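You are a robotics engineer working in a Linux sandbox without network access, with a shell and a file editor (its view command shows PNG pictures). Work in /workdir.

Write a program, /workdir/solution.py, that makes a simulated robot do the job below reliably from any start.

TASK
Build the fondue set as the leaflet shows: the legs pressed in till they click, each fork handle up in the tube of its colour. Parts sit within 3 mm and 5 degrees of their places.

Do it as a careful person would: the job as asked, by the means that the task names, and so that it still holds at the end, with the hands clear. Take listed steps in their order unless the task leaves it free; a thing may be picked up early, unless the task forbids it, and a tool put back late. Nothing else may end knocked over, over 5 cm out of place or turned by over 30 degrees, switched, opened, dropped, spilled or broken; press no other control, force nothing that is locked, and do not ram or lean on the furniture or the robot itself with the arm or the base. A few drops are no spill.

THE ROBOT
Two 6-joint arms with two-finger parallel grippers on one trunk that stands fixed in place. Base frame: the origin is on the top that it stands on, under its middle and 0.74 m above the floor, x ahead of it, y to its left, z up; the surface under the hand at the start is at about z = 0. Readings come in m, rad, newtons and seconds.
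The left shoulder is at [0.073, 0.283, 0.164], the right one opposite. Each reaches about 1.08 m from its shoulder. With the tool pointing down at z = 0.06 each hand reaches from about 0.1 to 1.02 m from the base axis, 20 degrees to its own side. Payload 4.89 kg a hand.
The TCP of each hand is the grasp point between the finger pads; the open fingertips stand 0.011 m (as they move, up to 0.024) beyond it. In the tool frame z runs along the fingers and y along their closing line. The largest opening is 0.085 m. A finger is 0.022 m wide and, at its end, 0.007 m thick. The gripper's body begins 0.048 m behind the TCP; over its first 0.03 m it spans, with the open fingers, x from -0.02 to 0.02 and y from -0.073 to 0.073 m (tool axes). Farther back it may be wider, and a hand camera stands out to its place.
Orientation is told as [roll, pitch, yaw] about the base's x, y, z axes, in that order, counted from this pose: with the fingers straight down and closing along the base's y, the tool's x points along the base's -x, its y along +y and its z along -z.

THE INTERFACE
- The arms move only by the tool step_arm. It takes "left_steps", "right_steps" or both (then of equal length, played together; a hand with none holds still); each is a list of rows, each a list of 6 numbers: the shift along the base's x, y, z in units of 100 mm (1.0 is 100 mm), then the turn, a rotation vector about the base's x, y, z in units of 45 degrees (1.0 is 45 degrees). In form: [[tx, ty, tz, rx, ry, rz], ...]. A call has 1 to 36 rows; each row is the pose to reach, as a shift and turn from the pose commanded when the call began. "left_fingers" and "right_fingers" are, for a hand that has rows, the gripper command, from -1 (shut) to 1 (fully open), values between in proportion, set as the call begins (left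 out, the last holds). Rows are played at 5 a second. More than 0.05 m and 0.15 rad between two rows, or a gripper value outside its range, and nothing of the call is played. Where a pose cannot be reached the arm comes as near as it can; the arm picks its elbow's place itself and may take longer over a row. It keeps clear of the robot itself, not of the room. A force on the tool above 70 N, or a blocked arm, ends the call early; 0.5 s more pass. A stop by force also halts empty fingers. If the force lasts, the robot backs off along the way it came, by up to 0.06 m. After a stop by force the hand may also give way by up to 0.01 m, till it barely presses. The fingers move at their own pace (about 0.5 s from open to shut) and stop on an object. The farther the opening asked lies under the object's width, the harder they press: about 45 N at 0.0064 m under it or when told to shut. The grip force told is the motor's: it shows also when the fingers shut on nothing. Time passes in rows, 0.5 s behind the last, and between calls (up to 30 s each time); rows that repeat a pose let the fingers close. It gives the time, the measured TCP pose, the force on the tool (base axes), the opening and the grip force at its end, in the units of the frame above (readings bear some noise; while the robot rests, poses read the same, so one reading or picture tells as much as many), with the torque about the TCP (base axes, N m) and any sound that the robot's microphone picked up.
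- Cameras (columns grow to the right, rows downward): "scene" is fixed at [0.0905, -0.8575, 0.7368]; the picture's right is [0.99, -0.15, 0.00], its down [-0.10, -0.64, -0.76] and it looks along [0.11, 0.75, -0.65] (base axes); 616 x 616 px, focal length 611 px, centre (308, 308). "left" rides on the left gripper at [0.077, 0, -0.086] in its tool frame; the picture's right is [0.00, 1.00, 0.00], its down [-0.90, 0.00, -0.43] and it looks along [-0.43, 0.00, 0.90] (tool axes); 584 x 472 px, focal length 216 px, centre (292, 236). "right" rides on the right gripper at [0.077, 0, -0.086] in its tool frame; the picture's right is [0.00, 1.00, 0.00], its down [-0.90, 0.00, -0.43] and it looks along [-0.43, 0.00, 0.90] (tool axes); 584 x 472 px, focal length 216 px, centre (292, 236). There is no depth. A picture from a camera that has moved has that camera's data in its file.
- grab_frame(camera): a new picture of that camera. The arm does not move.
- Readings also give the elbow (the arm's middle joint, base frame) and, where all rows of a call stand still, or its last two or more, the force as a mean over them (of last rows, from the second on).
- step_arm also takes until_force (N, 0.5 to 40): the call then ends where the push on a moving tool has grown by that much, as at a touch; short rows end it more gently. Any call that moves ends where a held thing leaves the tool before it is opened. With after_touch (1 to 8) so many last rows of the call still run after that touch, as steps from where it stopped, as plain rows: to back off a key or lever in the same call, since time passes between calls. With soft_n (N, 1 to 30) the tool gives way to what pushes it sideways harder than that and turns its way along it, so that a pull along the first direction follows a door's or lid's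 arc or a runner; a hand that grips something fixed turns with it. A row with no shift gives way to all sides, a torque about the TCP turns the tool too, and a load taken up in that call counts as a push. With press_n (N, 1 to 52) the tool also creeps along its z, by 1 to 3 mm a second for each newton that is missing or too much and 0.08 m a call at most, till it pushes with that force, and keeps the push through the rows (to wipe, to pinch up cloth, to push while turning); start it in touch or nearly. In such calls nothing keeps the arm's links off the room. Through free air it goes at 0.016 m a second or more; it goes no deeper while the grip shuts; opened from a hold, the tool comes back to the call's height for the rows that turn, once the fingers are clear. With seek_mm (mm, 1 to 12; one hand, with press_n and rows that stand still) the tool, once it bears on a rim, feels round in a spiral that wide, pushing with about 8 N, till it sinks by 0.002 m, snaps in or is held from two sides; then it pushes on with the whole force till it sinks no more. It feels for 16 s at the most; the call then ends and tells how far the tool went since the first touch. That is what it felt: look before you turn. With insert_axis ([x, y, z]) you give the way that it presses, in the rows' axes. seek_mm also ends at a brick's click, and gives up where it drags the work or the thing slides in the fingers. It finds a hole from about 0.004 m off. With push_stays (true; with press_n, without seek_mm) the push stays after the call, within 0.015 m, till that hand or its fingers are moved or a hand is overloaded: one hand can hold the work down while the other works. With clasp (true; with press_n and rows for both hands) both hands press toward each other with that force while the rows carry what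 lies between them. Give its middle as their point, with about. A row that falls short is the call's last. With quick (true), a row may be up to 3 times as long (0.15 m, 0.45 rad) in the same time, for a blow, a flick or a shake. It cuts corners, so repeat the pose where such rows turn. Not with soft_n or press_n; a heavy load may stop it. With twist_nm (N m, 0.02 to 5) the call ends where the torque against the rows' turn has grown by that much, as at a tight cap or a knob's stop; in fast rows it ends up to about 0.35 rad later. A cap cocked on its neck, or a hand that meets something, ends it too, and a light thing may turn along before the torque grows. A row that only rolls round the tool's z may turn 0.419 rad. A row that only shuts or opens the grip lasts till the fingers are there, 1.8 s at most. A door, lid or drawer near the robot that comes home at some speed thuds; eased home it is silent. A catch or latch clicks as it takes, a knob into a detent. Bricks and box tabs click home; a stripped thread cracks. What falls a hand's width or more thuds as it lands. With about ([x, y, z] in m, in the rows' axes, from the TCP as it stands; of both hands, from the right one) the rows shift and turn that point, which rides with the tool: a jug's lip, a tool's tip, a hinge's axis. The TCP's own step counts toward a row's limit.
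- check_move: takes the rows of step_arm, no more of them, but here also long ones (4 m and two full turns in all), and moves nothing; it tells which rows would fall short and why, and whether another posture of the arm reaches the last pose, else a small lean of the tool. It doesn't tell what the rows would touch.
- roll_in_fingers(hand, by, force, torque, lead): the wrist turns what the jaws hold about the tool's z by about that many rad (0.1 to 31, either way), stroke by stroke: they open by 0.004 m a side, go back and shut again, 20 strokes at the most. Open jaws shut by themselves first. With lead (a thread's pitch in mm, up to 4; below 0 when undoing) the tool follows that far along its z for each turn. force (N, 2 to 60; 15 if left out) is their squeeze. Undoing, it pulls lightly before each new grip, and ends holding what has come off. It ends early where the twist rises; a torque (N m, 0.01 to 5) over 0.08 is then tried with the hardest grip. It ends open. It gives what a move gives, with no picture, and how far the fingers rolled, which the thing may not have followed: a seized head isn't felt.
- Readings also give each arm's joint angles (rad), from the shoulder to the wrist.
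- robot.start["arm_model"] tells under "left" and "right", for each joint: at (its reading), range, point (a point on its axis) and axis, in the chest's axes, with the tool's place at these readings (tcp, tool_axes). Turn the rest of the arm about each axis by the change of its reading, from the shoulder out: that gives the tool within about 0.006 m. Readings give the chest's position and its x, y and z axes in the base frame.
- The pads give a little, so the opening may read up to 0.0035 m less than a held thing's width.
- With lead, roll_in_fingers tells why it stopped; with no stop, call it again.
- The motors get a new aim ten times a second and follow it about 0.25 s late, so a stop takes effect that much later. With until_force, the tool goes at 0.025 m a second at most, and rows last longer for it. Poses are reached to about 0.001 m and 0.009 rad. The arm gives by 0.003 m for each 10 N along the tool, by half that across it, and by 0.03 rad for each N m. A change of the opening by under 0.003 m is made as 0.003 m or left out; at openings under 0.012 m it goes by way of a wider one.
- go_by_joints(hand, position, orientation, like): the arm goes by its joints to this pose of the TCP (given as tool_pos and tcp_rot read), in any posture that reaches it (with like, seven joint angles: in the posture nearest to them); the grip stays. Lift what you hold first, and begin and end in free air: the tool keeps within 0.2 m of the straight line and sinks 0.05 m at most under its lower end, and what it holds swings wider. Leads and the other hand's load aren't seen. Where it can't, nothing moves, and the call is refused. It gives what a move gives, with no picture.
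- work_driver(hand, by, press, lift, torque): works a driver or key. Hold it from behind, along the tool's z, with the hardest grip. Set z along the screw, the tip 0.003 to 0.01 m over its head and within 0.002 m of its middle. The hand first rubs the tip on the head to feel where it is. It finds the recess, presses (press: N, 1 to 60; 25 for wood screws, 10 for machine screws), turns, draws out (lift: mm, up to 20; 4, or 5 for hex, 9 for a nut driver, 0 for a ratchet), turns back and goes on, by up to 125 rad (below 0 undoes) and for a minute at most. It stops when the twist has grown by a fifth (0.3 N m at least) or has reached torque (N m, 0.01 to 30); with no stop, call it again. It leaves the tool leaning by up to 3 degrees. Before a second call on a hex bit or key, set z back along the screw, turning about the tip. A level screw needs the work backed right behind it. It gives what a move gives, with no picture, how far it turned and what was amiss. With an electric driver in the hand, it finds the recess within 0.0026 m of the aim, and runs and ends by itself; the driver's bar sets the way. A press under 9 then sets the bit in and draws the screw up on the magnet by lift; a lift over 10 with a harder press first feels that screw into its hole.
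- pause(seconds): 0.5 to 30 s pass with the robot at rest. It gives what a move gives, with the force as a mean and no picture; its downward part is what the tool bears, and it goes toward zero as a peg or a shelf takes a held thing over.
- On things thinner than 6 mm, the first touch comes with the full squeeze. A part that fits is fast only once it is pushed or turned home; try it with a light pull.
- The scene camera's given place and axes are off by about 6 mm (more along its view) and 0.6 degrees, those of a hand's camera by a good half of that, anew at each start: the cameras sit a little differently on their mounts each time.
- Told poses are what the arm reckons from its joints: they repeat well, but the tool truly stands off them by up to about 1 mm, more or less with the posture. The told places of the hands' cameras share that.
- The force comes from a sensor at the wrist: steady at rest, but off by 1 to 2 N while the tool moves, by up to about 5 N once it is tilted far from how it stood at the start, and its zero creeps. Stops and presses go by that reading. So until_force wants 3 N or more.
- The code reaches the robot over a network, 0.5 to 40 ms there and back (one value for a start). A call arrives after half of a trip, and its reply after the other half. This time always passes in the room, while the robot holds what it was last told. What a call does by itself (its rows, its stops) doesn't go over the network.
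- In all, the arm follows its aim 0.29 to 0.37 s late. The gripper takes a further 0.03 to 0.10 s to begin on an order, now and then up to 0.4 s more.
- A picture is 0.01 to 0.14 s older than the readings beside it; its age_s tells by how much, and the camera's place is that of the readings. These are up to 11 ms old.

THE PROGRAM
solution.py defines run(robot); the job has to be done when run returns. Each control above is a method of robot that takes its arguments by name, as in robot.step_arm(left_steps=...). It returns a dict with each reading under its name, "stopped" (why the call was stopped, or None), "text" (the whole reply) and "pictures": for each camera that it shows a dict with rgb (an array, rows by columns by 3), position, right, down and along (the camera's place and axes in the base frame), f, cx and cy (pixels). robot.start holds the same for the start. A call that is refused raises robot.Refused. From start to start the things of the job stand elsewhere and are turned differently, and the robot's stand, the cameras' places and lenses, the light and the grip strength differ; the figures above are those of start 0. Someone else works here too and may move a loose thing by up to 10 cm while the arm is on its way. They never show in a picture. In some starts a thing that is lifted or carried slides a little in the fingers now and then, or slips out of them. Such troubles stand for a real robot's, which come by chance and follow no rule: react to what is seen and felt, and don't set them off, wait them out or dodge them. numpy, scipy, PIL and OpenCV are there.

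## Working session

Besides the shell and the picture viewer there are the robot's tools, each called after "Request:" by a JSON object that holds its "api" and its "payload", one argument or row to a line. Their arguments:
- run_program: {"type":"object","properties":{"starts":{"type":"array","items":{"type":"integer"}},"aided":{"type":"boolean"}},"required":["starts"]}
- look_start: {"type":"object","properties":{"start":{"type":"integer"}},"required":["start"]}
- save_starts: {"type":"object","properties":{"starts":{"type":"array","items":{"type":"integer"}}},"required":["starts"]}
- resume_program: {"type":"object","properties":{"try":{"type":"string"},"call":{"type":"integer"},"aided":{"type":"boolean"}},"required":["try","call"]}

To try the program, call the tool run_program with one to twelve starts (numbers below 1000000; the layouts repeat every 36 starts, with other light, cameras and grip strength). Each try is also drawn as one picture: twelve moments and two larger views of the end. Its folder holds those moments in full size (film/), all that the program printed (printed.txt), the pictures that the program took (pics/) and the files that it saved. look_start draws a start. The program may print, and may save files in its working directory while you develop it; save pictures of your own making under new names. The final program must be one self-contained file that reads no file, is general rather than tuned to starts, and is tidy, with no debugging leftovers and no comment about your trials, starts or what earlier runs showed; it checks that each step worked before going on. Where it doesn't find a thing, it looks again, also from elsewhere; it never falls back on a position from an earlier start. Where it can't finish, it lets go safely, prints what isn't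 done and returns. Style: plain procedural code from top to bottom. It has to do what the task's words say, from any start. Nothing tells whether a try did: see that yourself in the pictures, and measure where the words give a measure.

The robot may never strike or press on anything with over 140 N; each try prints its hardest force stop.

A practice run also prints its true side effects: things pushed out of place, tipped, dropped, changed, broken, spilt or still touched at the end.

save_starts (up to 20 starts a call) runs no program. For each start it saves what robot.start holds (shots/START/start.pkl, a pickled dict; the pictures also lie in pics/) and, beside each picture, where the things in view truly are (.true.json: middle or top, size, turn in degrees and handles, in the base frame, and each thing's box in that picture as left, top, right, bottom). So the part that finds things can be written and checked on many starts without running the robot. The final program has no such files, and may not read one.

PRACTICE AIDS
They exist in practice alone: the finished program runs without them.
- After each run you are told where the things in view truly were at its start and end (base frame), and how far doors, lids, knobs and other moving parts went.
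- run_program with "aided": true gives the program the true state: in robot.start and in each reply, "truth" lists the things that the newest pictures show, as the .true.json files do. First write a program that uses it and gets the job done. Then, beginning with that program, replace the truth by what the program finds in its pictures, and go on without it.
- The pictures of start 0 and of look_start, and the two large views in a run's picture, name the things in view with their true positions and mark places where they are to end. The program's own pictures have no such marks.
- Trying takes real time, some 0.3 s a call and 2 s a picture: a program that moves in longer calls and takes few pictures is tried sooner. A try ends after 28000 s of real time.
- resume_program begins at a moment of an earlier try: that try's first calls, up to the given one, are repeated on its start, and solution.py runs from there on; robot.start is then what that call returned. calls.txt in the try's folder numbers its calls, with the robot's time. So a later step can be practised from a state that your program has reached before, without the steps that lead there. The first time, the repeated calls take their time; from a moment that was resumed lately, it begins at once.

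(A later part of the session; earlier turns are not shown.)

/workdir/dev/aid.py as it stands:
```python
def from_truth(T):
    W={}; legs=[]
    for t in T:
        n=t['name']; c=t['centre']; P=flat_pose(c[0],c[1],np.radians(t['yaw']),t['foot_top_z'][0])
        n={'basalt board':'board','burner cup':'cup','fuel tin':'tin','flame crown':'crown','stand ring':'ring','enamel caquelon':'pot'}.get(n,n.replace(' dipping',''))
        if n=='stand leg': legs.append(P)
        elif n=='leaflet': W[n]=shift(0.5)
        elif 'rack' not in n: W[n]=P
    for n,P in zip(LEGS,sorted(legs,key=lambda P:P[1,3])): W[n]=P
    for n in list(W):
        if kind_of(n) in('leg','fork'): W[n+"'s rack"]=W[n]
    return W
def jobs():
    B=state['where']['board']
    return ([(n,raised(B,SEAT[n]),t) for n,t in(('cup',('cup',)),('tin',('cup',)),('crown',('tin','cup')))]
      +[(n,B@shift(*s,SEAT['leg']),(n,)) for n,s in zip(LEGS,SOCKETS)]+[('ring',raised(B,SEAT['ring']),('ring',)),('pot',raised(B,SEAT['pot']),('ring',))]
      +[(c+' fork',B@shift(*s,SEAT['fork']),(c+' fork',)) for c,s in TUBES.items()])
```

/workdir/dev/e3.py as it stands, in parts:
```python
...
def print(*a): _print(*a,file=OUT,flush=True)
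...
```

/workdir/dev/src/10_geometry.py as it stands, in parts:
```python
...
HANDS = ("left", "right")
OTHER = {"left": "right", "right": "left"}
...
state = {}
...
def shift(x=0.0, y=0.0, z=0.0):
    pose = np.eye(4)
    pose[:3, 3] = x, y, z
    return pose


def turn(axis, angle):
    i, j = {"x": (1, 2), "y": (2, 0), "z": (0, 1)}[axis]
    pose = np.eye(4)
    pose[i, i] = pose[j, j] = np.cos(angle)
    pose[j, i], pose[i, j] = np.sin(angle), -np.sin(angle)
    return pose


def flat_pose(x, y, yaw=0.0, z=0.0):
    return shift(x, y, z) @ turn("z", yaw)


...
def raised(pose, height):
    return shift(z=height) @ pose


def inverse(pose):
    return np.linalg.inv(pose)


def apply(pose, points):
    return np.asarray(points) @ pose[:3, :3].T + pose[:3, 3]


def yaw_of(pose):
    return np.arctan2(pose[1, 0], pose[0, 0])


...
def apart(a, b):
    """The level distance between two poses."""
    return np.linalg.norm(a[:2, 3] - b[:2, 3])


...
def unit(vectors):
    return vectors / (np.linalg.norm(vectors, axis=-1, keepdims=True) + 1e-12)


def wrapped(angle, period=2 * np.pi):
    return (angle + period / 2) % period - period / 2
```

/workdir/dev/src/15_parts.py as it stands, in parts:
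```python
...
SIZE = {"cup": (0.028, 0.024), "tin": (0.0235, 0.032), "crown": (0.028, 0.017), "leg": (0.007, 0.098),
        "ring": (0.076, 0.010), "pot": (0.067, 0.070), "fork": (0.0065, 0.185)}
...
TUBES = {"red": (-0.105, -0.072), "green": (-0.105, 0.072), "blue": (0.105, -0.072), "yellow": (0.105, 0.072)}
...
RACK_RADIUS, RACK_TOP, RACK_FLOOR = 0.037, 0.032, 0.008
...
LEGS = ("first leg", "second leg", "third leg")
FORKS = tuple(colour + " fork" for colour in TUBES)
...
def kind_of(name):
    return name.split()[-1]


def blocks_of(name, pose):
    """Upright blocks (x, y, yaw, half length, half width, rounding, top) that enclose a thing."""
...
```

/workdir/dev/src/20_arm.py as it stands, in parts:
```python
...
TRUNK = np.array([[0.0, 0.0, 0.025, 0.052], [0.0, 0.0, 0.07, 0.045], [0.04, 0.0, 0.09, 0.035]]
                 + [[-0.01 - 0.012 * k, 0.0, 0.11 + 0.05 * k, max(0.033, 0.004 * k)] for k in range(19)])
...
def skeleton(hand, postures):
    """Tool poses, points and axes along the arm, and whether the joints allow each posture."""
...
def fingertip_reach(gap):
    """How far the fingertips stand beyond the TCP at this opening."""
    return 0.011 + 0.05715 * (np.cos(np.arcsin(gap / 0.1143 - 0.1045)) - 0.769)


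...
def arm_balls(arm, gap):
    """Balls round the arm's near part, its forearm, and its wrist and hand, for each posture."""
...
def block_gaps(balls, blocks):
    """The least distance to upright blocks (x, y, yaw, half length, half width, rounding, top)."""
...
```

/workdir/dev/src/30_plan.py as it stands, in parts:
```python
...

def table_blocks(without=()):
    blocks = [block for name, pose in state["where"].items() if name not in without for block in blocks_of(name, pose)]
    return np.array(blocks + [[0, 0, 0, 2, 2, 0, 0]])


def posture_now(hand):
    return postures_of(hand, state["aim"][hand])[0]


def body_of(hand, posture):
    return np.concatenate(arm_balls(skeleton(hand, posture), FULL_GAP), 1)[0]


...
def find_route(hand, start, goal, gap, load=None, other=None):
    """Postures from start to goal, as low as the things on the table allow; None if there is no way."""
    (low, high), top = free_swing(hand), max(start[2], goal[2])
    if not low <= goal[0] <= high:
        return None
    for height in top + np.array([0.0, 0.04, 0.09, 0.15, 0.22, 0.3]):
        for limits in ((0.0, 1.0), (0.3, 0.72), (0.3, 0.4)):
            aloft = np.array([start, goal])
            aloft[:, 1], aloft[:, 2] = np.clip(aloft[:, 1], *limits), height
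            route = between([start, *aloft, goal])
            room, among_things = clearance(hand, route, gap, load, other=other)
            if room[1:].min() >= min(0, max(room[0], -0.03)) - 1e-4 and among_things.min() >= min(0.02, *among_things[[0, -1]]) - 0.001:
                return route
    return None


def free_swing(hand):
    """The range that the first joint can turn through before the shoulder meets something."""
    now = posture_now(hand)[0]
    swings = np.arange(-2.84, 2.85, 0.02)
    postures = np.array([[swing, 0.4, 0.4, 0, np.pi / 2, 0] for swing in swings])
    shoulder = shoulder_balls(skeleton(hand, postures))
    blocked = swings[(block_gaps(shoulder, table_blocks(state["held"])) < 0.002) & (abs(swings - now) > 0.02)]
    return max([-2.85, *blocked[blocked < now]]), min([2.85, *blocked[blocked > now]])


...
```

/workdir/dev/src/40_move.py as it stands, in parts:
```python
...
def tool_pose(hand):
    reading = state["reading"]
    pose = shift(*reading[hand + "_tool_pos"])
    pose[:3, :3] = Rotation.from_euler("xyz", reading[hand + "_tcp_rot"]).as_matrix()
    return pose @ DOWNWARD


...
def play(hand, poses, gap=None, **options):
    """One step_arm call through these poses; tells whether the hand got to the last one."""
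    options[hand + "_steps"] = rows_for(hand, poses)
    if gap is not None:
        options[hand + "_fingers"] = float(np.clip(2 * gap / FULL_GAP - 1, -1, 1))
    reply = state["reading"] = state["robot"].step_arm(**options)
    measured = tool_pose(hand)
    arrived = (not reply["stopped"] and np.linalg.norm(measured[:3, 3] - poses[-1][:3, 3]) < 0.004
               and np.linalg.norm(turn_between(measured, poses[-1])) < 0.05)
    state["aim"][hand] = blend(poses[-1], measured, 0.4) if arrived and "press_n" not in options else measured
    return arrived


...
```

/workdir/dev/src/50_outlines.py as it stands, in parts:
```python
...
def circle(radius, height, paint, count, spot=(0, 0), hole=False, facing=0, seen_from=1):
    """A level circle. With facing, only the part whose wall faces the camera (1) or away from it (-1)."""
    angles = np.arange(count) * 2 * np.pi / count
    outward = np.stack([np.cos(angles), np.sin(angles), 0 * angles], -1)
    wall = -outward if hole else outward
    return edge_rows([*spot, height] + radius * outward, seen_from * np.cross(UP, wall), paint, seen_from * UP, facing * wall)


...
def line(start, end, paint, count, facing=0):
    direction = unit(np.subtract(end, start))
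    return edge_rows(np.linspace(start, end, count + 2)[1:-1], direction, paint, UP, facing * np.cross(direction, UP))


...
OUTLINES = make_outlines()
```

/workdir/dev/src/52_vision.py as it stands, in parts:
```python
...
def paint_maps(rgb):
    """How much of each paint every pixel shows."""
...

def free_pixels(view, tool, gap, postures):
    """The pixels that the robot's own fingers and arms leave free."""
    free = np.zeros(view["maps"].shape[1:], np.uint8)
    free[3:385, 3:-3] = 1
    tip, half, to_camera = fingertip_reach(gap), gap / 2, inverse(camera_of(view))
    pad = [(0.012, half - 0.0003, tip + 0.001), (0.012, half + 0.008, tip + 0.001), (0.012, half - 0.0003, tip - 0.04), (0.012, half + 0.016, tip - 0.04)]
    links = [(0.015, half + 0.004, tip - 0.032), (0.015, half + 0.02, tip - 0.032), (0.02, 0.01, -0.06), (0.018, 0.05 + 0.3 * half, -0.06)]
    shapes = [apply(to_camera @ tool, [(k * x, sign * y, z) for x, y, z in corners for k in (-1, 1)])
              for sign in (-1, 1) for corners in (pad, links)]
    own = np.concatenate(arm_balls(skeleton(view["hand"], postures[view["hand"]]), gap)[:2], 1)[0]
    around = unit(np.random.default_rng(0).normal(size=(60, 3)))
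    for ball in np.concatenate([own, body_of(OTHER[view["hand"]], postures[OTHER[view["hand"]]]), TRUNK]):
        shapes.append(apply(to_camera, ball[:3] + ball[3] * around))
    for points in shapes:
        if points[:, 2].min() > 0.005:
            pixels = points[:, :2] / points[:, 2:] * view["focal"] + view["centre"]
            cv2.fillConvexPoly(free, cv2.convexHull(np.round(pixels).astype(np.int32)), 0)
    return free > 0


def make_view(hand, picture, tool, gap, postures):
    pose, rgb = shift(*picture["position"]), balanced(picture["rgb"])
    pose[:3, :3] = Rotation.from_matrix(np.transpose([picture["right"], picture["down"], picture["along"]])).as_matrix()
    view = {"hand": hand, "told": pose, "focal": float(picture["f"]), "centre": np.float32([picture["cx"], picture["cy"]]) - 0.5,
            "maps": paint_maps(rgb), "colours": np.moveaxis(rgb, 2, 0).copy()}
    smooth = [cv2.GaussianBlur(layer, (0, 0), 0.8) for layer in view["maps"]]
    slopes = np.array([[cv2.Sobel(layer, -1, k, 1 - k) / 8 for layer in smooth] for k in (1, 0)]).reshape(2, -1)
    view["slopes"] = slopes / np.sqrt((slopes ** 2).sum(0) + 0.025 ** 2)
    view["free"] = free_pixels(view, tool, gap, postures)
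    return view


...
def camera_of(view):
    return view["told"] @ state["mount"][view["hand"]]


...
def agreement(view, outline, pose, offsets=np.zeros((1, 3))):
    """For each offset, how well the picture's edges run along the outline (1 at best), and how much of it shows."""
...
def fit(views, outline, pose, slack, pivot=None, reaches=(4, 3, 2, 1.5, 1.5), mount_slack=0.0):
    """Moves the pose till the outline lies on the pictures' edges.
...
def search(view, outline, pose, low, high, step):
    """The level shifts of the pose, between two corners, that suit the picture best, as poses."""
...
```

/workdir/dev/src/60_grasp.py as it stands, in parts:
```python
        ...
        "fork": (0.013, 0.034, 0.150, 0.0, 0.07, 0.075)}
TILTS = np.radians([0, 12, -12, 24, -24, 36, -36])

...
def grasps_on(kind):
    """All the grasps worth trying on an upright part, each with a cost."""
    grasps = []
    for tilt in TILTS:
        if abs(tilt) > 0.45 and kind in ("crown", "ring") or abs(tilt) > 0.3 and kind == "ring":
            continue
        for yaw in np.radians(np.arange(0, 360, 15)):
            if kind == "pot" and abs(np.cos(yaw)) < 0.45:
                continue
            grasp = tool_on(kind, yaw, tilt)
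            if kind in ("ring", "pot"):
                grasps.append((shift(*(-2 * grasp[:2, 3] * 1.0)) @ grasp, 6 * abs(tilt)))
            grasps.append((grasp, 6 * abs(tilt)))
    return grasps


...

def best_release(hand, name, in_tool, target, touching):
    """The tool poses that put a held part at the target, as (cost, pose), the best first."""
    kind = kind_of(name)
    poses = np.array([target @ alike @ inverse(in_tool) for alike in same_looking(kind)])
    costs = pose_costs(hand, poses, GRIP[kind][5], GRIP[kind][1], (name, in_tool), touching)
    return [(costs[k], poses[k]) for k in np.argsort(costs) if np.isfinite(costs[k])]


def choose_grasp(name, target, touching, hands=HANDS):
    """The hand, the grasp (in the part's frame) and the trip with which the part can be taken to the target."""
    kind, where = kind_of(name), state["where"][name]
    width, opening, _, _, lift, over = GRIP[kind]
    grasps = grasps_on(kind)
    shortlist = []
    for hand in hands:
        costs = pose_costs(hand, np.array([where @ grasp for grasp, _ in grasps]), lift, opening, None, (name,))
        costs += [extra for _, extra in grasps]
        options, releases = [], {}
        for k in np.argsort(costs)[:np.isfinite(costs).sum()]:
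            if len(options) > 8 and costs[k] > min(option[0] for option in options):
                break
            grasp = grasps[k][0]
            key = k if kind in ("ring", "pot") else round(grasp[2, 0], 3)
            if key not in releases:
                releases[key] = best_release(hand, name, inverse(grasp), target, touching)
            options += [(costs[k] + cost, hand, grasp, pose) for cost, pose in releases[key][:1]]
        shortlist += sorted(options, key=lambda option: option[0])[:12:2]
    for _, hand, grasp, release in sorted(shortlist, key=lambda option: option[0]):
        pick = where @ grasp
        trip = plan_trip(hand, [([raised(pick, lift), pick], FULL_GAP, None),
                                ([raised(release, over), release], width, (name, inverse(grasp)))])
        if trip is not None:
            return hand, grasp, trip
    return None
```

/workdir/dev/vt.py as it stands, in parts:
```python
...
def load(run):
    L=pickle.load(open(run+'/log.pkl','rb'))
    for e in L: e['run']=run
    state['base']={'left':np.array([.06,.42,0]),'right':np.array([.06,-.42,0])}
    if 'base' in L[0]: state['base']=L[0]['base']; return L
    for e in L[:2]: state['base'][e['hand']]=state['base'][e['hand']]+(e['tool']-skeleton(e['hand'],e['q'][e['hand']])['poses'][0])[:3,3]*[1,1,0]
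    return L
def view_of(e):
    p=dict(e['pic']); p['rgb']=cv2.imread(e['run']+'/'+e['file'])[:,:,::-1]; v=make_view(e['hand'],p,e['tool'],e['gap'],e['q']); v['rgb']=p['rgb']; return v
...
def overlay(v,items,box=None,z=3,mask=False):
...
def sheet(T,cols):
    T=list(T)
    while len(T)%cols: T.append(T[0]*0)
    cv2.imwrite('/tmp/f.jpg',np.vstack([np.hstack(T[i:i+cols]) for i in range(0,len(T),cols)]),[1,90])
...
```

View /tmp/f.jpg

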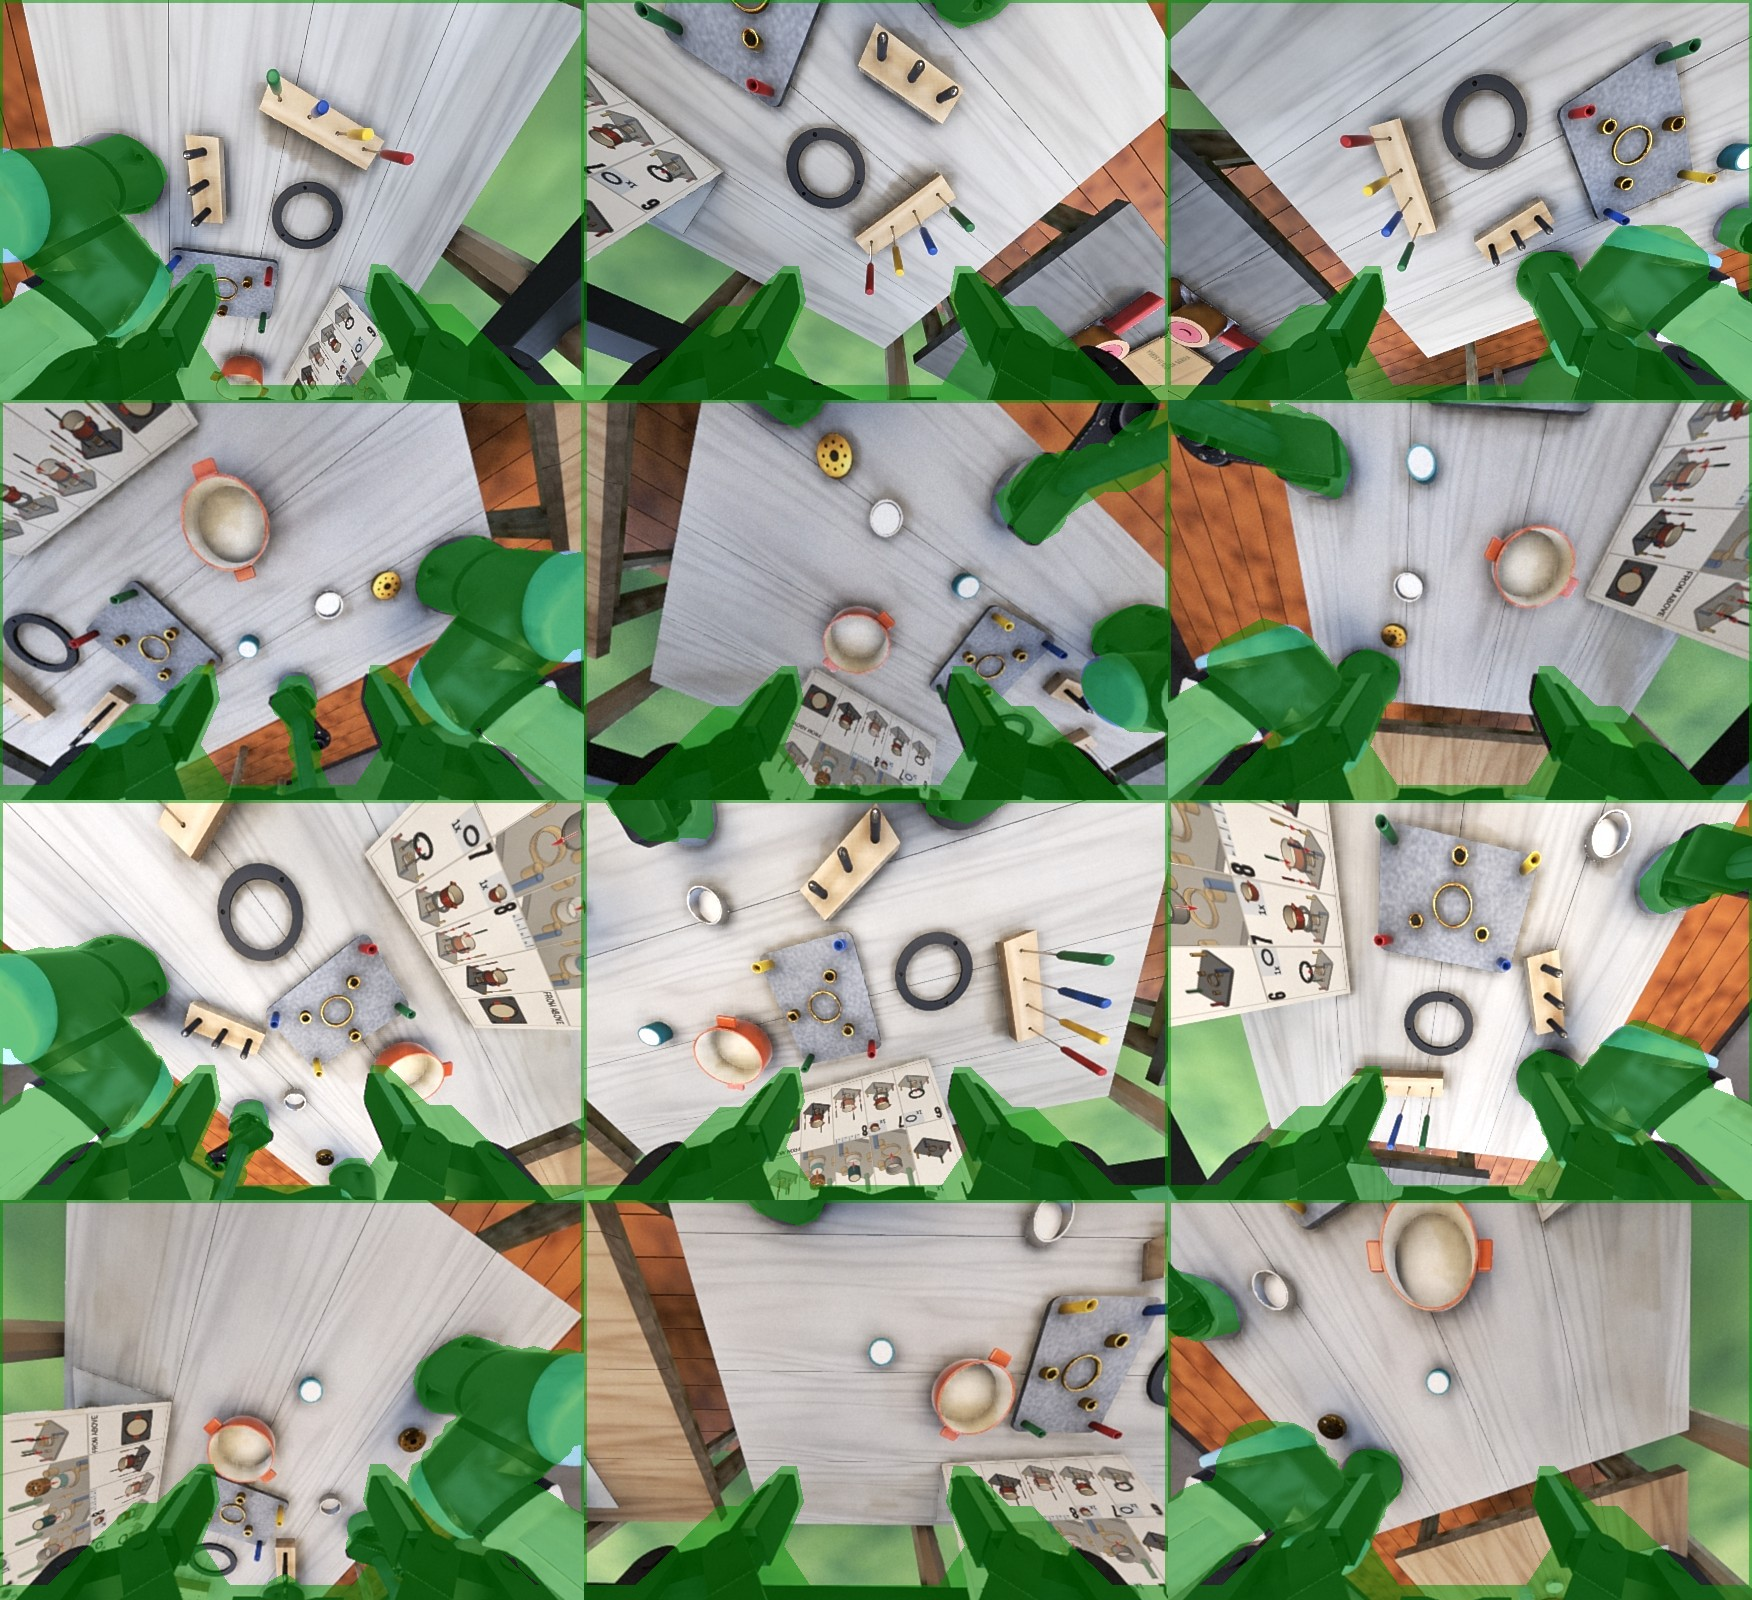

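```bash
cd /workdir && python3 - <<'E'
p='dev/src/52_vision.py'; s=open(p).read()
old=s[s.index("def free_pixels("):s.index("def make_view(")]
new='''def masked(view, shapes):
    """The view without the pixels that these convex shapes, each given by its corners, cover."""
    free, to_camera = view["free"].astype(np.uint8), inverse(camera_of(view))
    for corners in shapes:
        points = apply(to_camera, corners)
        if points[:, 2].min() > 0.005:
            pixels = points[:, :2] / points[:, 2:] * view["focal"] + view["centre"]
            cv2.fillConvexPoly(free, cv2.convexHull(np.round(pixels).astype(np.int32)), 0)
    return dict(view, free=free > 0)


def robot_shapes(hand, tool, gap, postures):
    """The fingers, arms and trunk, as far as they may stand in this hand's picture."""
    tip, half = fingertip_reach(gap), gap / 2
    pad = [(0.012, half - 0.0003, tip + 0.001), (0.012, half + 0.008, tip + 0.001),
           (0.012, half - 0.0003, tip - 0.04), (0.012, half + 0.016, tip - 0.04)]
    links = [(0.015, half + 0.004, tip - 0.032), (0.015, half + 0.02, tip - 0.032), (0.02, 0.01, -0.06), (0.018, 0.05 + 0.3 * half, -0.06)]
    fingers = [apply(tool, [(k * x, sign * y, z) for x, y, z in corners for k in (-1, 1)]) for sign in (-1, 1) for corners in (pad, links)]
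    own = np.concatenate(arm_balls(skeleton(hand, postures[hand]), gap)[:2], 1)[0]
    around = unit(np.random.default_rng(0).normal(size=(60, 3)))
    return fingers + [ball[:3] + ball[3] * around for ball in np.concatenate([own, body_of(OTHER[hand], postures[OTHER[hand]]), TRUNK])]


def part_shape(name, pose):
    radius, height = SIZE[kind_of(name)]
    return apply(pose, np.concatenate([circle(radius + 0.0008, z, "any", 24)[:, :3] for z in (0.0, height)]))


'''
s=s.replace(old,new)
s=s.replace('''"maps": paint_maps(rgb), "colours": np.moveaxis(rgb, 2, 0).copy()}''','''"maps": paint_maps(rgb), "colours": np.moveaxis(rgb, 2, 0).copy(), "free": np.zeros(rgb.shape[:2], bool), "spots": {}}''')
s=s.replace('''    view["free"] = free_pixels(view, tool, gap, postures)
    return view
''','''    view["free"][3:385, 3:-3] = True
    return masked(view, robot_shapes(hand, tool, gap, postures))
''')
open(p,'w').write(s)
E
cat > dev/src/54_find.py <<'E'
# ---------------------------------------------------------------- finding the things

TABLE = ((-0.06, -0.78), (0.62, 0.78))
NEARBY = np.stack(np.meshgrid(*[np.linspace(-0.006, 0.006, 7)] * 2, [0.0]), -1).reshape(-1, 3)
LEANS = np.radians(np.arange(-3, 3.1, 0.75))
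PERIOD = {"board": 2 * np.pi, "ring": 2 * np.pi / 3, "pot": np.pi}
LEAST_RATING = 0.33


def plain_outline(name):
    """The outline that a part has however it is turned."""
    kind = kind_of(name)
    return {"ring": "round ring", "pot": "round pot", "leg": "racked leg", "fork": name.replace("fork", "handle")}.get(kind, kind)


def full_outline(name, racked=False):
    kind = kind_of(name)
    return ("racked " if racked else "") + (name if kind == "fork" else kind)


def variants_of(kind):
    """The turns and leans, about a standing thing's plain outline, that it may have."""
    if kind == "fork":
        return [shift(z=0.16) @ turn("x", a) @ turn("y", b) @ shift(z=-0.16) for a in LEANS for b in LEANS]
    return [turn("z", yaw) for yaw in np.arange(-0.5, 0.5, 0.04 / PERIOD[kind]) * PERIOD[kind]] if kind in PERIOD else [np.eye(4)]


def rating(views, outline, pose, offsets=NEARBY):
    """How well the outline shows near the pose, over all the views that take it in; near views count more."""
    scores, shares = np.array([(score.max(), share.mean()) for score, share in
                               (agreement(view, OUTLINES[outline], pose, offsets) for view in views)]).T
    distances = np.array([np.linalg.norm(view["told"][:3, 3] - pose[:3, 3]) for view in views])
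    weights = (shares * 0.5 / np.maximum(distances, 0.3)) ** 2
    return scores @ weights / (weights.sum() + 0.3)


def sightings(views, outline, height):
    """The places on the table where the outline may be, as (rating, pose, view), the likeliest first."""
    found = []
    for view in views:
        if (outline, height) not in view["spots"]:
            view["spots"][outline, height] = search(view, OUTLINES[outline], shift(z=height), *TABLE, 0.004)
        found += [(rating(views, outline, pose), pose, view) for pose in view["spots"][outline, height]]
    distinct = []
    for sighting in sorted(found, key=lambda sighting: -sighting[0]):
        if all(apart(sighting[1], other[1]) > 0.015 for other in distinct):
            distinct.append(sighting)
    return distinct


def refine(name, views, outline, pose, reaches=(4, 3, 2, 1.5, 1.5)):
    """Fits a standing thing to the pictures."""
    kind = kind_of(name)
    lean = {"leg": 0.008, "fork": 0.02}.get(kind, 0.0)
    return fit(views, OUTLINES[outline], pose, [0.004, 0.004, 0, lean, lean, 0.04 * (kind in PERIOD)], reaches=reaches)


def find_board(views):
    """The board's pose and its rating, starting from its collar and from each of its tubes."""
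    options = []
    for outline, spot in [("collar", (0, 0))] + [(colour + " tube", spot) for colour, spot in TUBES.items()]:
        for _, pose, view in sightings(views, outline, 0.0)[:2]:
            poses = [pose @ variant @ shift(-spot[0], -spot[1]) for variant in variants_of("board")]
            pose = max(poses, key=lambda pose: agreement(view, OUTLINES["board"], pose, NEARBY[::6] / 2)[0].max())
            pose = refine("board", views, "board", pose)
            options.append((rating(views, "board", pose), pose))
    return max(options, key=lambda option: option[0])


def find_part(name, views, taken):
    """The rating and pose of a loose part that stands clear of the blocks that are taken."""
    kind = kind_of(name)
    racked = kind in ("leg", "fork")
    options = [(0.0, None)]
    for score, pose, _ in sightings(views, plain_outline(name), RACK_FLOOR * racked):
        if len(options) < 4 and block_gaps(np.array([[*pose[:2, 3], 0, 0]]), taken) > 0.7 * SIZE[kind][0]:
            pose = refine(name, views, plain_outline(name), pose, (3, 2, 2)) if not racked else pose
            if kind in PERIOD:
                pose = max((pose @ variant for variant in variants_of(kind)), key=lambda pose: rating(views, kind, pose, NEARBY / 2))
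            options.append((np.sqrt(max(score, 0) * max(rating(views, full_outline(name, racked), pose), 0)), pose))
    return max(options, key=lambda option: option[0])


def set_board(pose):
    state["where"]["board"] = pose
    state["where"].update({name: pose @ on_board for name, on_board in state["placed"].items()})


def find_things(views):
    """Notes where the board and the loose parts are; gives the names of those that the views don't show."""
    where, missing = state["where"], []
    hiding = [part_shape(name, where[name]) for name in state["placed"]]
    score, pose = find_board([masked(view, hiding) for view in views])
    if score < LEAST_RATING:
        return ["board"]
    set_board(pose)
    taken = blocks_of("board", pose)
    for name in ("pot", "ring", "tin", "crown", "cup", *FORKS, *LEGS):
        if name not in state["placed"]:
            score, pose = find_part(name, views, np.array(taken))
            if score < LEAST_RATING:
                missing.append(name)
                continue
            where[name] = pose
            taken += blocks_of(name, pose)
            if kind_of(name) in ("leg", "fork"):
                where[name + "'s rack"] = pose
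    far = max(x + abs(np.cos(yaw)) * length + abs(np.sin(yaw)) * width + rounding for x, _, yaw, length, width, rounding, _ in taken)
    where["leaflet"] = shift(max(far, where.get("leaflet", shift())[0, 3]))
    return missing


E
cat > /tmp/t8.py <<'E'
exec(open('/workdir/dev/vt.py').read())
_fp=find_part; _fb=find_board; R={}
def find_part(n,v,t): r=_fp(n,v,t); R[n]=r; return r
def find_board(v): r=_fb(v); R['board']=r; return r
for r in sys.argv[1:]:
    L=load(r)[:6]; state['mount']={h:np.eye(4) for h in HANDS}; V=[view_of(e) for e in L]; state['where']={}; state['placed']={}; R.clear()
    W=from_truth({(t['name'],tuple(np.round(t['centre'],2))):t for e in L for t in e['truth']}.values()); t0=time.time()
    miss=find_things(V); out=[]
    for n,(s,P) in R.items():
        Ts=[Q for m,Q in W.items() if m==n or kind_of(m)==kind_of(n)=='leg']
        if P is None or not Ts: out.append(f'{n[:3]} ?'); continue
        Q=min(Ts,key=lambda Q:apart(P,Q)); d=apart(P,Q)*1000
        out.append(f"{n[:3]} {s:.2f}/{d:.0f}"+('/%.0f°'%np.degrees(wrapped(yaw_of(P)-yaw_of(Q),PERIOD[n])) if n in PERIOD else '')+('!!!' if d>9 else ''))
    print(r[-2:],miss,' '.join(out),round(time.time()-t0,1),flush=True)
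E
export OPENBLAS_NUM_THREADS=1; (python3 /tmp/t8.py runs/008_start3? runs/008_start4[01] > /tmp/a.txt 2>&1 &  python3 /tmp/t8.py runs/008_start4[2-7] > /tmp/b.txt 2>&1; wait); cat /tmp/a.txt /tmp/b.txt
```

```text
36 ['crown'] boa 0.61/4/-0° pot 0.59/2/-0° rin 0.84/2/-1° tin 0.55/7 cro 0.31/4 cup 0.64/8 red 0.79/1 gre 0.59/4 blu 0.71/5 yel 0.71/4 fir 0.86/4 sec 0.85/2 thi 0.82/4 16.6
37 [] boa 0.54/4/-1° pot 0.63/4/1° rin 0.84/1/0° tin 0.67/4 cro 0.74/1 cup 0.64/1 red 0.70/2 gre 0.49/5 blu 0.70/5 yel 0.70/3 fir 0.88/3 sec 0.86/4 thi 0.84/1 16.7
38 [] boa 0.57/1/-1° pot 0.64/4/0° rin 0.85/0/0° tin 0.55/5 cro 0.68/3 cup 0.58/3 red 0.81/5 gre 0.68/3 blu 0.75/1 yel 0.76/1 fir 0.85/5 sec 0.84/1 thi 0.82/4 17.1
39 [] boa 0.62/1/-0° pot 0.53/1/2° rin 0.83/2/-1° tin 0.50/0 cro 0.47/1 cup 0.52/2 red 0.75/4 gre 0.65/4 blu 0.69/2 yel 0.67/8 fir 0.82/3 sec 0.79/2 thi 0.77/3 14.6
40 [] boa 0.66/3/-0° pot 0.66/2/0° rin 0.83/2/-1° tin 0.61/1 cro 0.71/1 cup 0.61/2 red 0.77/3 gre 0.67/5 blu 0.79/5 yel 0.78/4 fir 0.77/3 sec 0.76/7 thi 0.68/5 19.2
41 [] boa 0.59/1/-1° pot 0.62/0/-1° rin 0.78/1/-1° tin 0.56/0 cro 0.67/0 cup 0.60/2 red 0.75/9!!! gre 0.61/10!!! blu 0.74/9 yel 0.76/9 fir 0.84/4 sec 0.81/8 thi 0.79/4 19.5
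42 ['tin'] boa 0.63/2/0° pot 0.61/1/-1° rin 0.82/3/1° tin 0.29/1 cro 0.69/1 cup 0.57/2 red 0.75/5 gre 0.56/2 blu 0.66/2 yel 0.68/4 fir 0.79/2 sec 0.74/5 thi 0.74/2 15.1
43 [] boa 0.64/3/-0° pot 0.45/7/-1° rin 0.83/0/0° tin 0.49/8 cro 0.75/8 cup 0.52/7 red 0.78/1 gre 0.62/6 blu 0.72/3 yel 0.68/1 fir 0.84/1 sec 0.81/2 thi 0.79/2 16.6
44 [] boa 0.63/1/-0° pot 0.61/1/0° rin 0.83/1/0° tin 0.58/1 cro 0.45/3 cup 0.56/3 red 0.65/4 gre 0.66/1 blu 0.74/5 yel 0.63/4 fir 0.85/3 sec 0.81/2 thi 0.78/3 16.8
45 [] boa 0.53/2/0° pot 0.50/8/1° rin 0.79/2/1° tin 0.59/7 cro 0.67/6 cup 0.57/1 red 0.72/10!!! gre 0.62/3 blu 0.67/5 yel 0.72/5 fir 0.84/6 sec 0.83/6 thi 0.81/6 16.8
46 ['pot', 'tin'] boa 0.55/3/-0° pot 0.29/10/1°!!! rin 0.83/2/-1° tin 0.27/8 cro 0.44/9!!! cup 0.50/4 red 0.82/3 gre 0.70/4 blu 0.82/4 yel 0.79/5 fir 0.84/1 sec 0.81/1 thi 0.80/1 19.8
47 [] boa 0.56/2/1° pot 0.69/5/-1° rin 0.86/2/0° tin 0.40/4 cro 0.61/5 cup 0.60/4 red 0.79/2 gre 0.62/1 blu 0.72/2 yel 0.69/1 fir 0.81/4 sec 0.81/2 thi 0.80/6 22.4
```

```bash
cd /workdir && cat > /tmp/t9.py <<'E'
exec(open('/workdir/dev/vt.py').read())
T=[]
BIG=np.stack(np.meshgrid(*[np.linspace(-0.014, 0.014, 15)] * 2, [0.0]), -1).reshape(-1, 3)
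for s,n in ((36,'crown'),(42,'tin'),(46,'tin'),(46,'pot'),(47,'tin')):
    L=load(f'runs/008_start{s}')[:6]; state['mount']={h:np.eye(4) for h in HANDS}; V=[view_of(e) for e in L]
    W=from_truth({(t['name'],tuple(np.round(t['centre'],2))):t for e in L for t in e['truth']}.values())
    o=OUTLINES[plain_outline(n)]; out=[]
    for v in V:
        a,sh=agreement(v,o,W[n],BIG); k=a.argmax(); out.append(f"{a[k]:.2f}/{sh[k]:.1f}/{np.abs(BIG[k]).max()*1000:.0f}")
        T.append(overlay(v,[(o[::4],shift(*BIG[k])@W[n])],box=(260,200),z=3,mask=True))
    print(s,n,out)
sheet(T,6)
E
python3 /tmp/t9.py
```

```text
36 crown ['0.52/1.0/2', '0.00/0.0/14', '0.00/0.0/14', '0.52/1.0/6', '0.13/1.0/6', '0.31/1.0/2']
42 tin ['0.00/0.0/14', '0.00/0.0/14', '0.00/0.0/14', '0.25/0.2/0', '0.42/1.0/0', '0.26/1.0/2']
46 tin ['0.37/1.0/6', '0.00/0.0/14', '0.00/0.0/14', '0.69/1.0/8', '0.70/1.0/6', '0.61/1.0/8']
46 pot ['0.62/0.5/8', '0.23/0.1/8', '0.00/0.0/14', '0.57/0.4/8', '0.53/1.0/8', '0.60/0.9/10']
47 tin ['0.37/1.0/4', '0.67/1.0/4', '0.00/0.0/14', '0.56/1.0/2', '0.27/1.0/4', '0.56/1.0/6']
```

View /tmp/f.jpg

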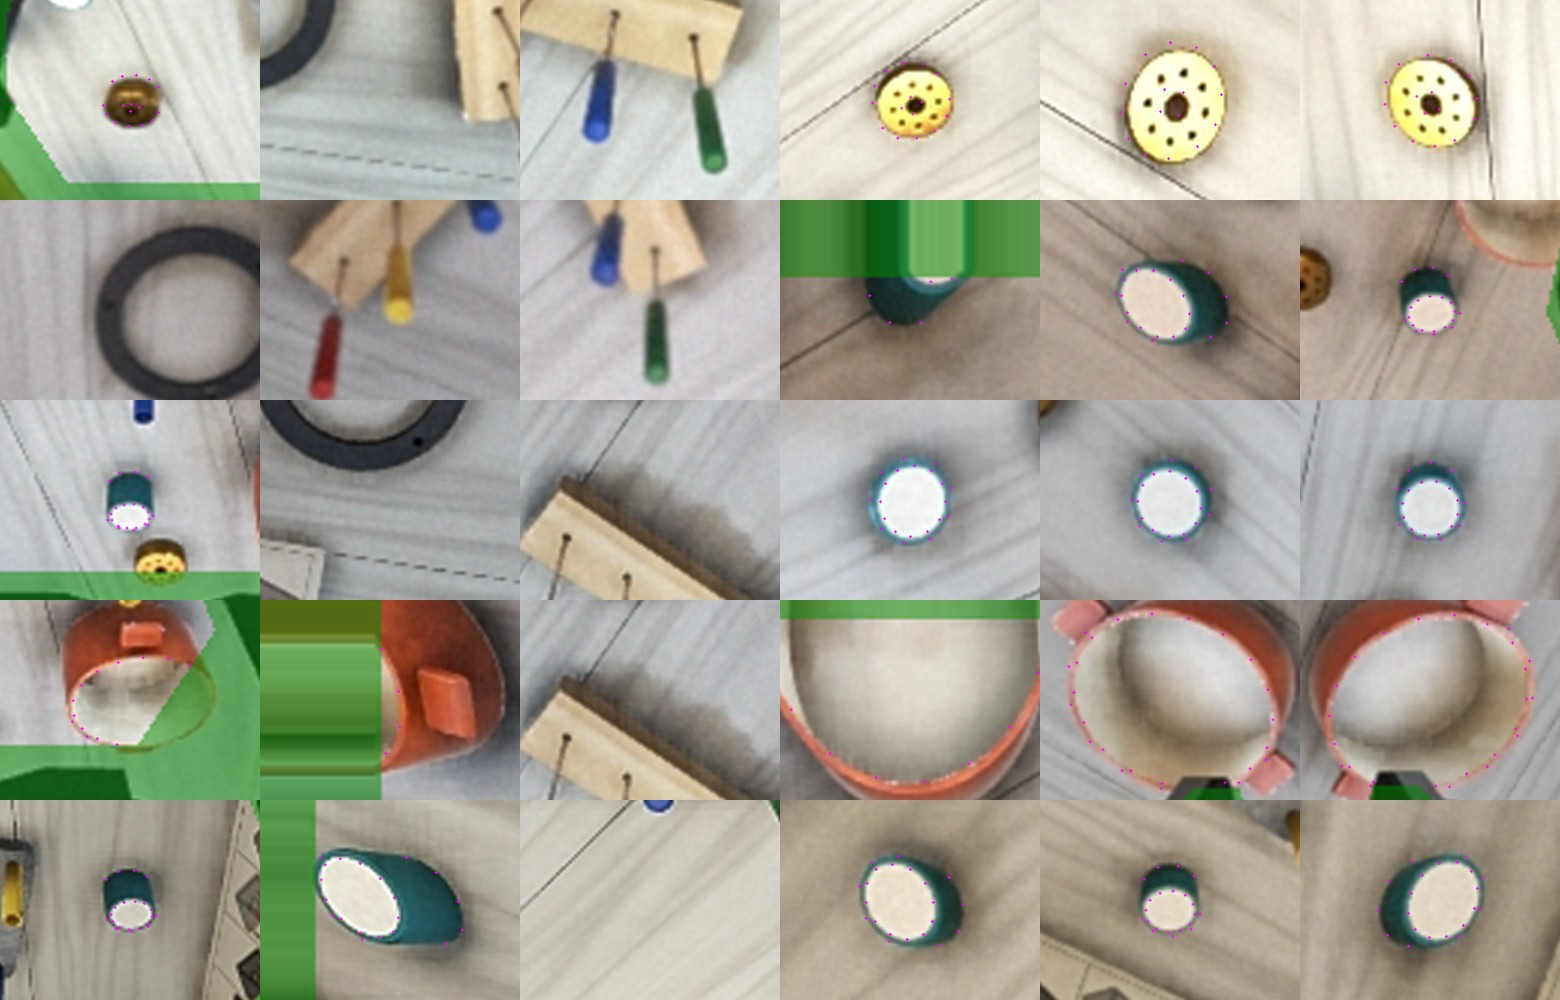

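```bash
cd /workdir && python3 - <<'E'
p='dev/src/54_find.py'; s=open(p).read()
s=s.replace("np.linspace(-0.006, 0.006, 7)","np.linspace(-0.01, 0.01, 9)").replace("NEARBY[::6] / 2","NEARBY[::10] / 3").replace("kind, pose, NEARBY / 2)","kind, pose, NEARBY)")
s=s.replace("LEAST_RATING = 0.33","LEAST_RATING = 0.22")
s+='''def without_parts(view, load=None):
    """The view without the placed parts and the carried one, for a clear look at the board."""
    parts = [(name, state["where"][name]) for name in state["placed"]] + ([load] if load else [])
    return masked(view, [part_shape(name, pose) for name, pose in parts])


def score_of(view, outline, pose):
    return agreement(view, OUTLINES[outline], pose)[0][0]


def locate(name, view, guess, span=0.014):
    """The pose of a standing part that is near the guess, from a close view; None if it isn't there."""
    kind, guess = kind_of(name), flat_pose(*guess[:2, 3], yaw_of(guess), guess[2, 3])
    outline = full_outline(name, in_rack(name))
    pose = search(view, OUTLINES[plain_outline(name)], guess, (-span, -span), (span, span), 0.001)[0]
    if kind in PERIOD:
        pose = refine(name, [view], plain_outline(name), pose)
    pose = max((pose @ variant for variant in variants_of(kind)), key=lambda pose: agreement(view, OUTLINES[outline], pose, NEARBY[::10] / 10)[0].max())
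    pose = refine(name, [view], outline, pose)
    return pose if score_of(view, outline, pose) > LEAST_SCORE else None


def in_rack(name):
    rack = state["where"].get(name + "'s rack")
    return rack is not None and np.linalg.norm(rack[:3, 3] - state["where"][name][:3, 3]) < 0.02


def locate_board(view, load=None):
    """Corrects the board's pose from a close view; tells whether it was where it had been."""
    view, board = without_parts(view, load), state["where"]["board"]
    pose = search(view, OUTLINES["board"], board, (-0.004, -0.004), (0.004, 0.004), 0.001)[0]
    pose = fit([view], OUTLINES["board"], pose, [0.002, 0.002, 0, 0, 0, 0.006])
    score, share = agreement(view, OUTLINES["board"], pose)
    if score[0] < LEAST_SCORE * min(1, 2 * share[0]):
        return False
    set_board(pose)
    return True


def held_pose(name, view, tool, in_tool):
    """Where the part is in the fingers now; it may have slid down or swung between the pads."""
    kind, outline, before = kind_of(name), full_outline(name), tool @ in_tool
    pivot = flat_pose(*tool[:2, 3], np.arctan2(-tool[0, 1], tool[1, 1]), tool[2, 3])
    slides = np.array([[0, 0, z] for z in np.arange(-0.02, 0.0021, 0.001)])
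    options = []
    for swing in np.radians(np.arange(-8, 9)):
        pose = pivot @ turn("y", swing) @ inverse(pivot) @ before
        scores = agreement(view, OUTLINES[outline], pose, slides)[0] - 4 * abs(slides[:, 2]) - abs(swing)
        options.append((scores.max(), raised(pose, slides[scores.argmax(), 2])))
    by_rim = kind in ("ring", "pot")
    slack = [0.0007, 0.0003, 0.002, 0.03 if by_rim else 0.002, 0.015, 0.015 * by_rim]
    pose = fit([view], OUTLINES[outline], max(options, key=lambda option: option[0])[1], slack, pivot)
    return inverse(tool) @ pose if score_of(view, outline, pose) > score_of(view, outline, before) + 0.06 else in_tool


'''
s=s.replace("LEAST_RATING = 0.22","LEAST_RATING, LEAST_SCORE = 0.22, 0.17")
# move set_board / without_parts ordering
s=s.replace('''    hiding = [part_shape(name, where[name]) for name in state["placed"]]
    score, pose = find_board([masked(view, hiding) for view in views])
''','''    score, pose = find_board([without_parts(view) for view in views])
''')
open(p,'w').write(s)

p='dev/src/30_plan.py'; s=open(p).read()
s=s.replace('''    now = posture_now(hand)[0]
    swings =''','''    now = posture_now(hand)[0]
    if not state["where"]:
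        return now - 0.02, now + 0.02
    swings =''')
s=s.replace('''    (low, high), top = free_swing(hand), max(start[2], goal[2])
''','''    (low, high), top = free_swing(hand), max(start[2], goal[2])
    if load is None and abs(goal - start)[:2].max() > 0.06:
        top = max(top, CRUISING_HEIGHT)
''')
s=s.replace('''def table_blocks(''','''CRUISING_HEIGHT = 0.24


def table_blocks(''')
open(p,'w').write(s)

p='dev/src/40_move.py'; s=open(p).read()
s=s.replace('''    measured = tool_pose(hand)
''','''    state["clicks"] += sum("snap" in line or "click" in line for line in reply["text"].splitlines() if line.startswith("heard"))
    measured = tool_pose(hand)
''')
open(p,'w').write(s)

p='dev/src/60_grasp.py'; s=open(p).read()
s=s.replace("(shift(*(-2 * grasp[:2, 3] * 1.0)) @ grasp, 6 * abs(tilt))","(shift(*(-2 * grasp[:2, 3])) @ grasp, 6 * abs(tilt))")
s=s.replace('''def choose_grasp(name, target, touching, hands=HANDS):''','''def choose_grasp(name, target):''')
s=s.replace('''    grasps = grasps_on(kind)
    shortlist = []
    for hand in hands:''','''    grasps, touching = grasps_on(kind), TOUCHING.get(kind, ()) + (name,)
    shortlist = []
    for hand in HANDS:''')
s=s.replace("lift, opening, None, (name,))","lift, opening, None, touching)")
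s=s.replace("best_release(hand, name, inverse(grasp), target, touching)","best_release(hand, name, inverse(grasp), target)")
s=s.replace("def best_release(hand, name, in_tool, target, touching):","def best_release(hand, name, in_tool, target):")
s=s.replace("(name, in_tool), touching)","(name, in_tool), TOUCHING.get(kind, ()) + (name,))")
s=s.replace("TILTS = np.radians","TOUCHING = {\"tin\": (\"cup\",), \"crown\": (\"tin\", \"cup\"), \"pot\": (\"ring\",)}\nTILTS = np.radians")
open(p,'w').write(s)
E
grep -h "heard" runs/006_start*/notes.txt | sed 's/.*\[\(.heard.*\)/\1/' | sort | uniq -c | sort -rn | head; grep -h -A1 "^shut" runs/006_start4/notes.txt | head -40
```

```text
     17 'heard: snap']
      1 'heard: snap', 'stopped in row 4 (right hand): the force on the tool changed']
shut    l t=73.8 p=[0.0572, -0.1811, 0.0319] F=[0.2, 0.2, -0.3] g=0.0553/33.5 
lift    l t=76.0 p=[0.0571, -0.1805, 0.1111] F=[0.0, -0.6, -1.1] g=0.0553/33.5 
--
shut    l t=95.8 p=[0.1299, 0.0263, 0.0443] F=[0.1, -0.5, 0.4] g=0.0467/33.5 
lift    l t=97.1 p=[0.1297, 0.0266, 0.0936] F=[0.7, -0.5, 0.1] g=0.0/25.0 ['stopped in row 4 (left hand): the held thing left the tool; the commanded pose is now the measured one']
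--
shut    l t=111.7 p=[0.1142, -0.281, 0.0227] F=[0.2, -0.2, -0.1] g=0.0559/33.4 
lift    l t=114.0 p=[0.1138, -0.2814, 0.1026] F=[0.6, -0.2, -0.4] g=0.0559/34.0 
--
shut    l t=132.2 p=[0.1674, 0.1487, 0.0904] F=[0.2, -0.3, 0.7] g=0.0139/33.5 
lift    l t=134.2 p=[0.167, 0.1492, 0.1606] F=[0.1, -0.1, -1.3] g=0.0139/33.7 
--
shut    r t=173.9 p=[0.1655, 0.2046, 0.0905] F=[0.0, -0.2, 0.7] g=0.0139/34.1 
lift    r t=176.0 p=[0.1654, 0.2042, 0.1605] F=[0.1, 0.3, -1.0] g=0.0139/33.9 
--
shut    r t=208.7 p=[0.1632, 0.2586, 0.0899] F=[-0.5, -0.3, 0.4] g=0.0139/34.0 
lift    r t=210.8 p=[0.1629, 0.2591, 0.1601] F=[-0.1, -0.1, -1.2] g=0.0139/33.7 
--
shut    l t=242.3 p=[0.3215, 0.2892, 0.0251] F=[1.1, -0.5, 0.3] g=0.0207/33.9 
lift    l t=244.8 p=[0.3207, 0.2893, 0.1254] F=[0.4, -0.3, -1.8] g=0.0207/34.5 
--
shut    r t=268.5 p=[0.3302, -0.1381, 0.0654] F=[-1.7, 1.1, 3.1] g=0.0056/32.6 
lift    r t=270.8 p=[0.3292, -0.138, 0.1536] F=[-0.1, 0.1, -3.1] g=0.0056/33.1 
--
shut    l t=293.2 p=[0.4467, 0.5063, 0.1822] F=[0.4, -0.4, 0.3] g=0.0128/33.6 
lift    l t=295.2 p=[0.446, 0.5059, 0.2523] F=[0.6, 0.3, -0.5] g=0.0128/33.5 
--
shut    l t=319.2 p=[0.2824, 0.5173, 0.1826] F=[0.3, -0.1, 0.6] g=0.0128/34.3 
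lift    l t=321.3 p=[0.2817, 0.5171, 0.2518] F=[0.5, -0.1, 0.0] g=0.0128/33.9 
--
shut    l t=345.8 p=[0.3373, 0.5128, 0.1821] F=[0.7, -0.1, 1.0] g=0.0128/34.1 
lift    l t=347.9 p=[0.3371, 0.5129, 0.2522] F=[0.3, 0.0, -0.2] g=0.0128/34.1 
--
shut    l t=375.4 p=[0.3911, 0.5101, 0.1825] F=[0.2, -0.7, 0.5] g=0.0128/34.0 
lift    l t=377.5 p=[0.3911, 0.51, 0.2521] F=[0.8, -0.1, -0.8] g=0.0128/33.6 
```

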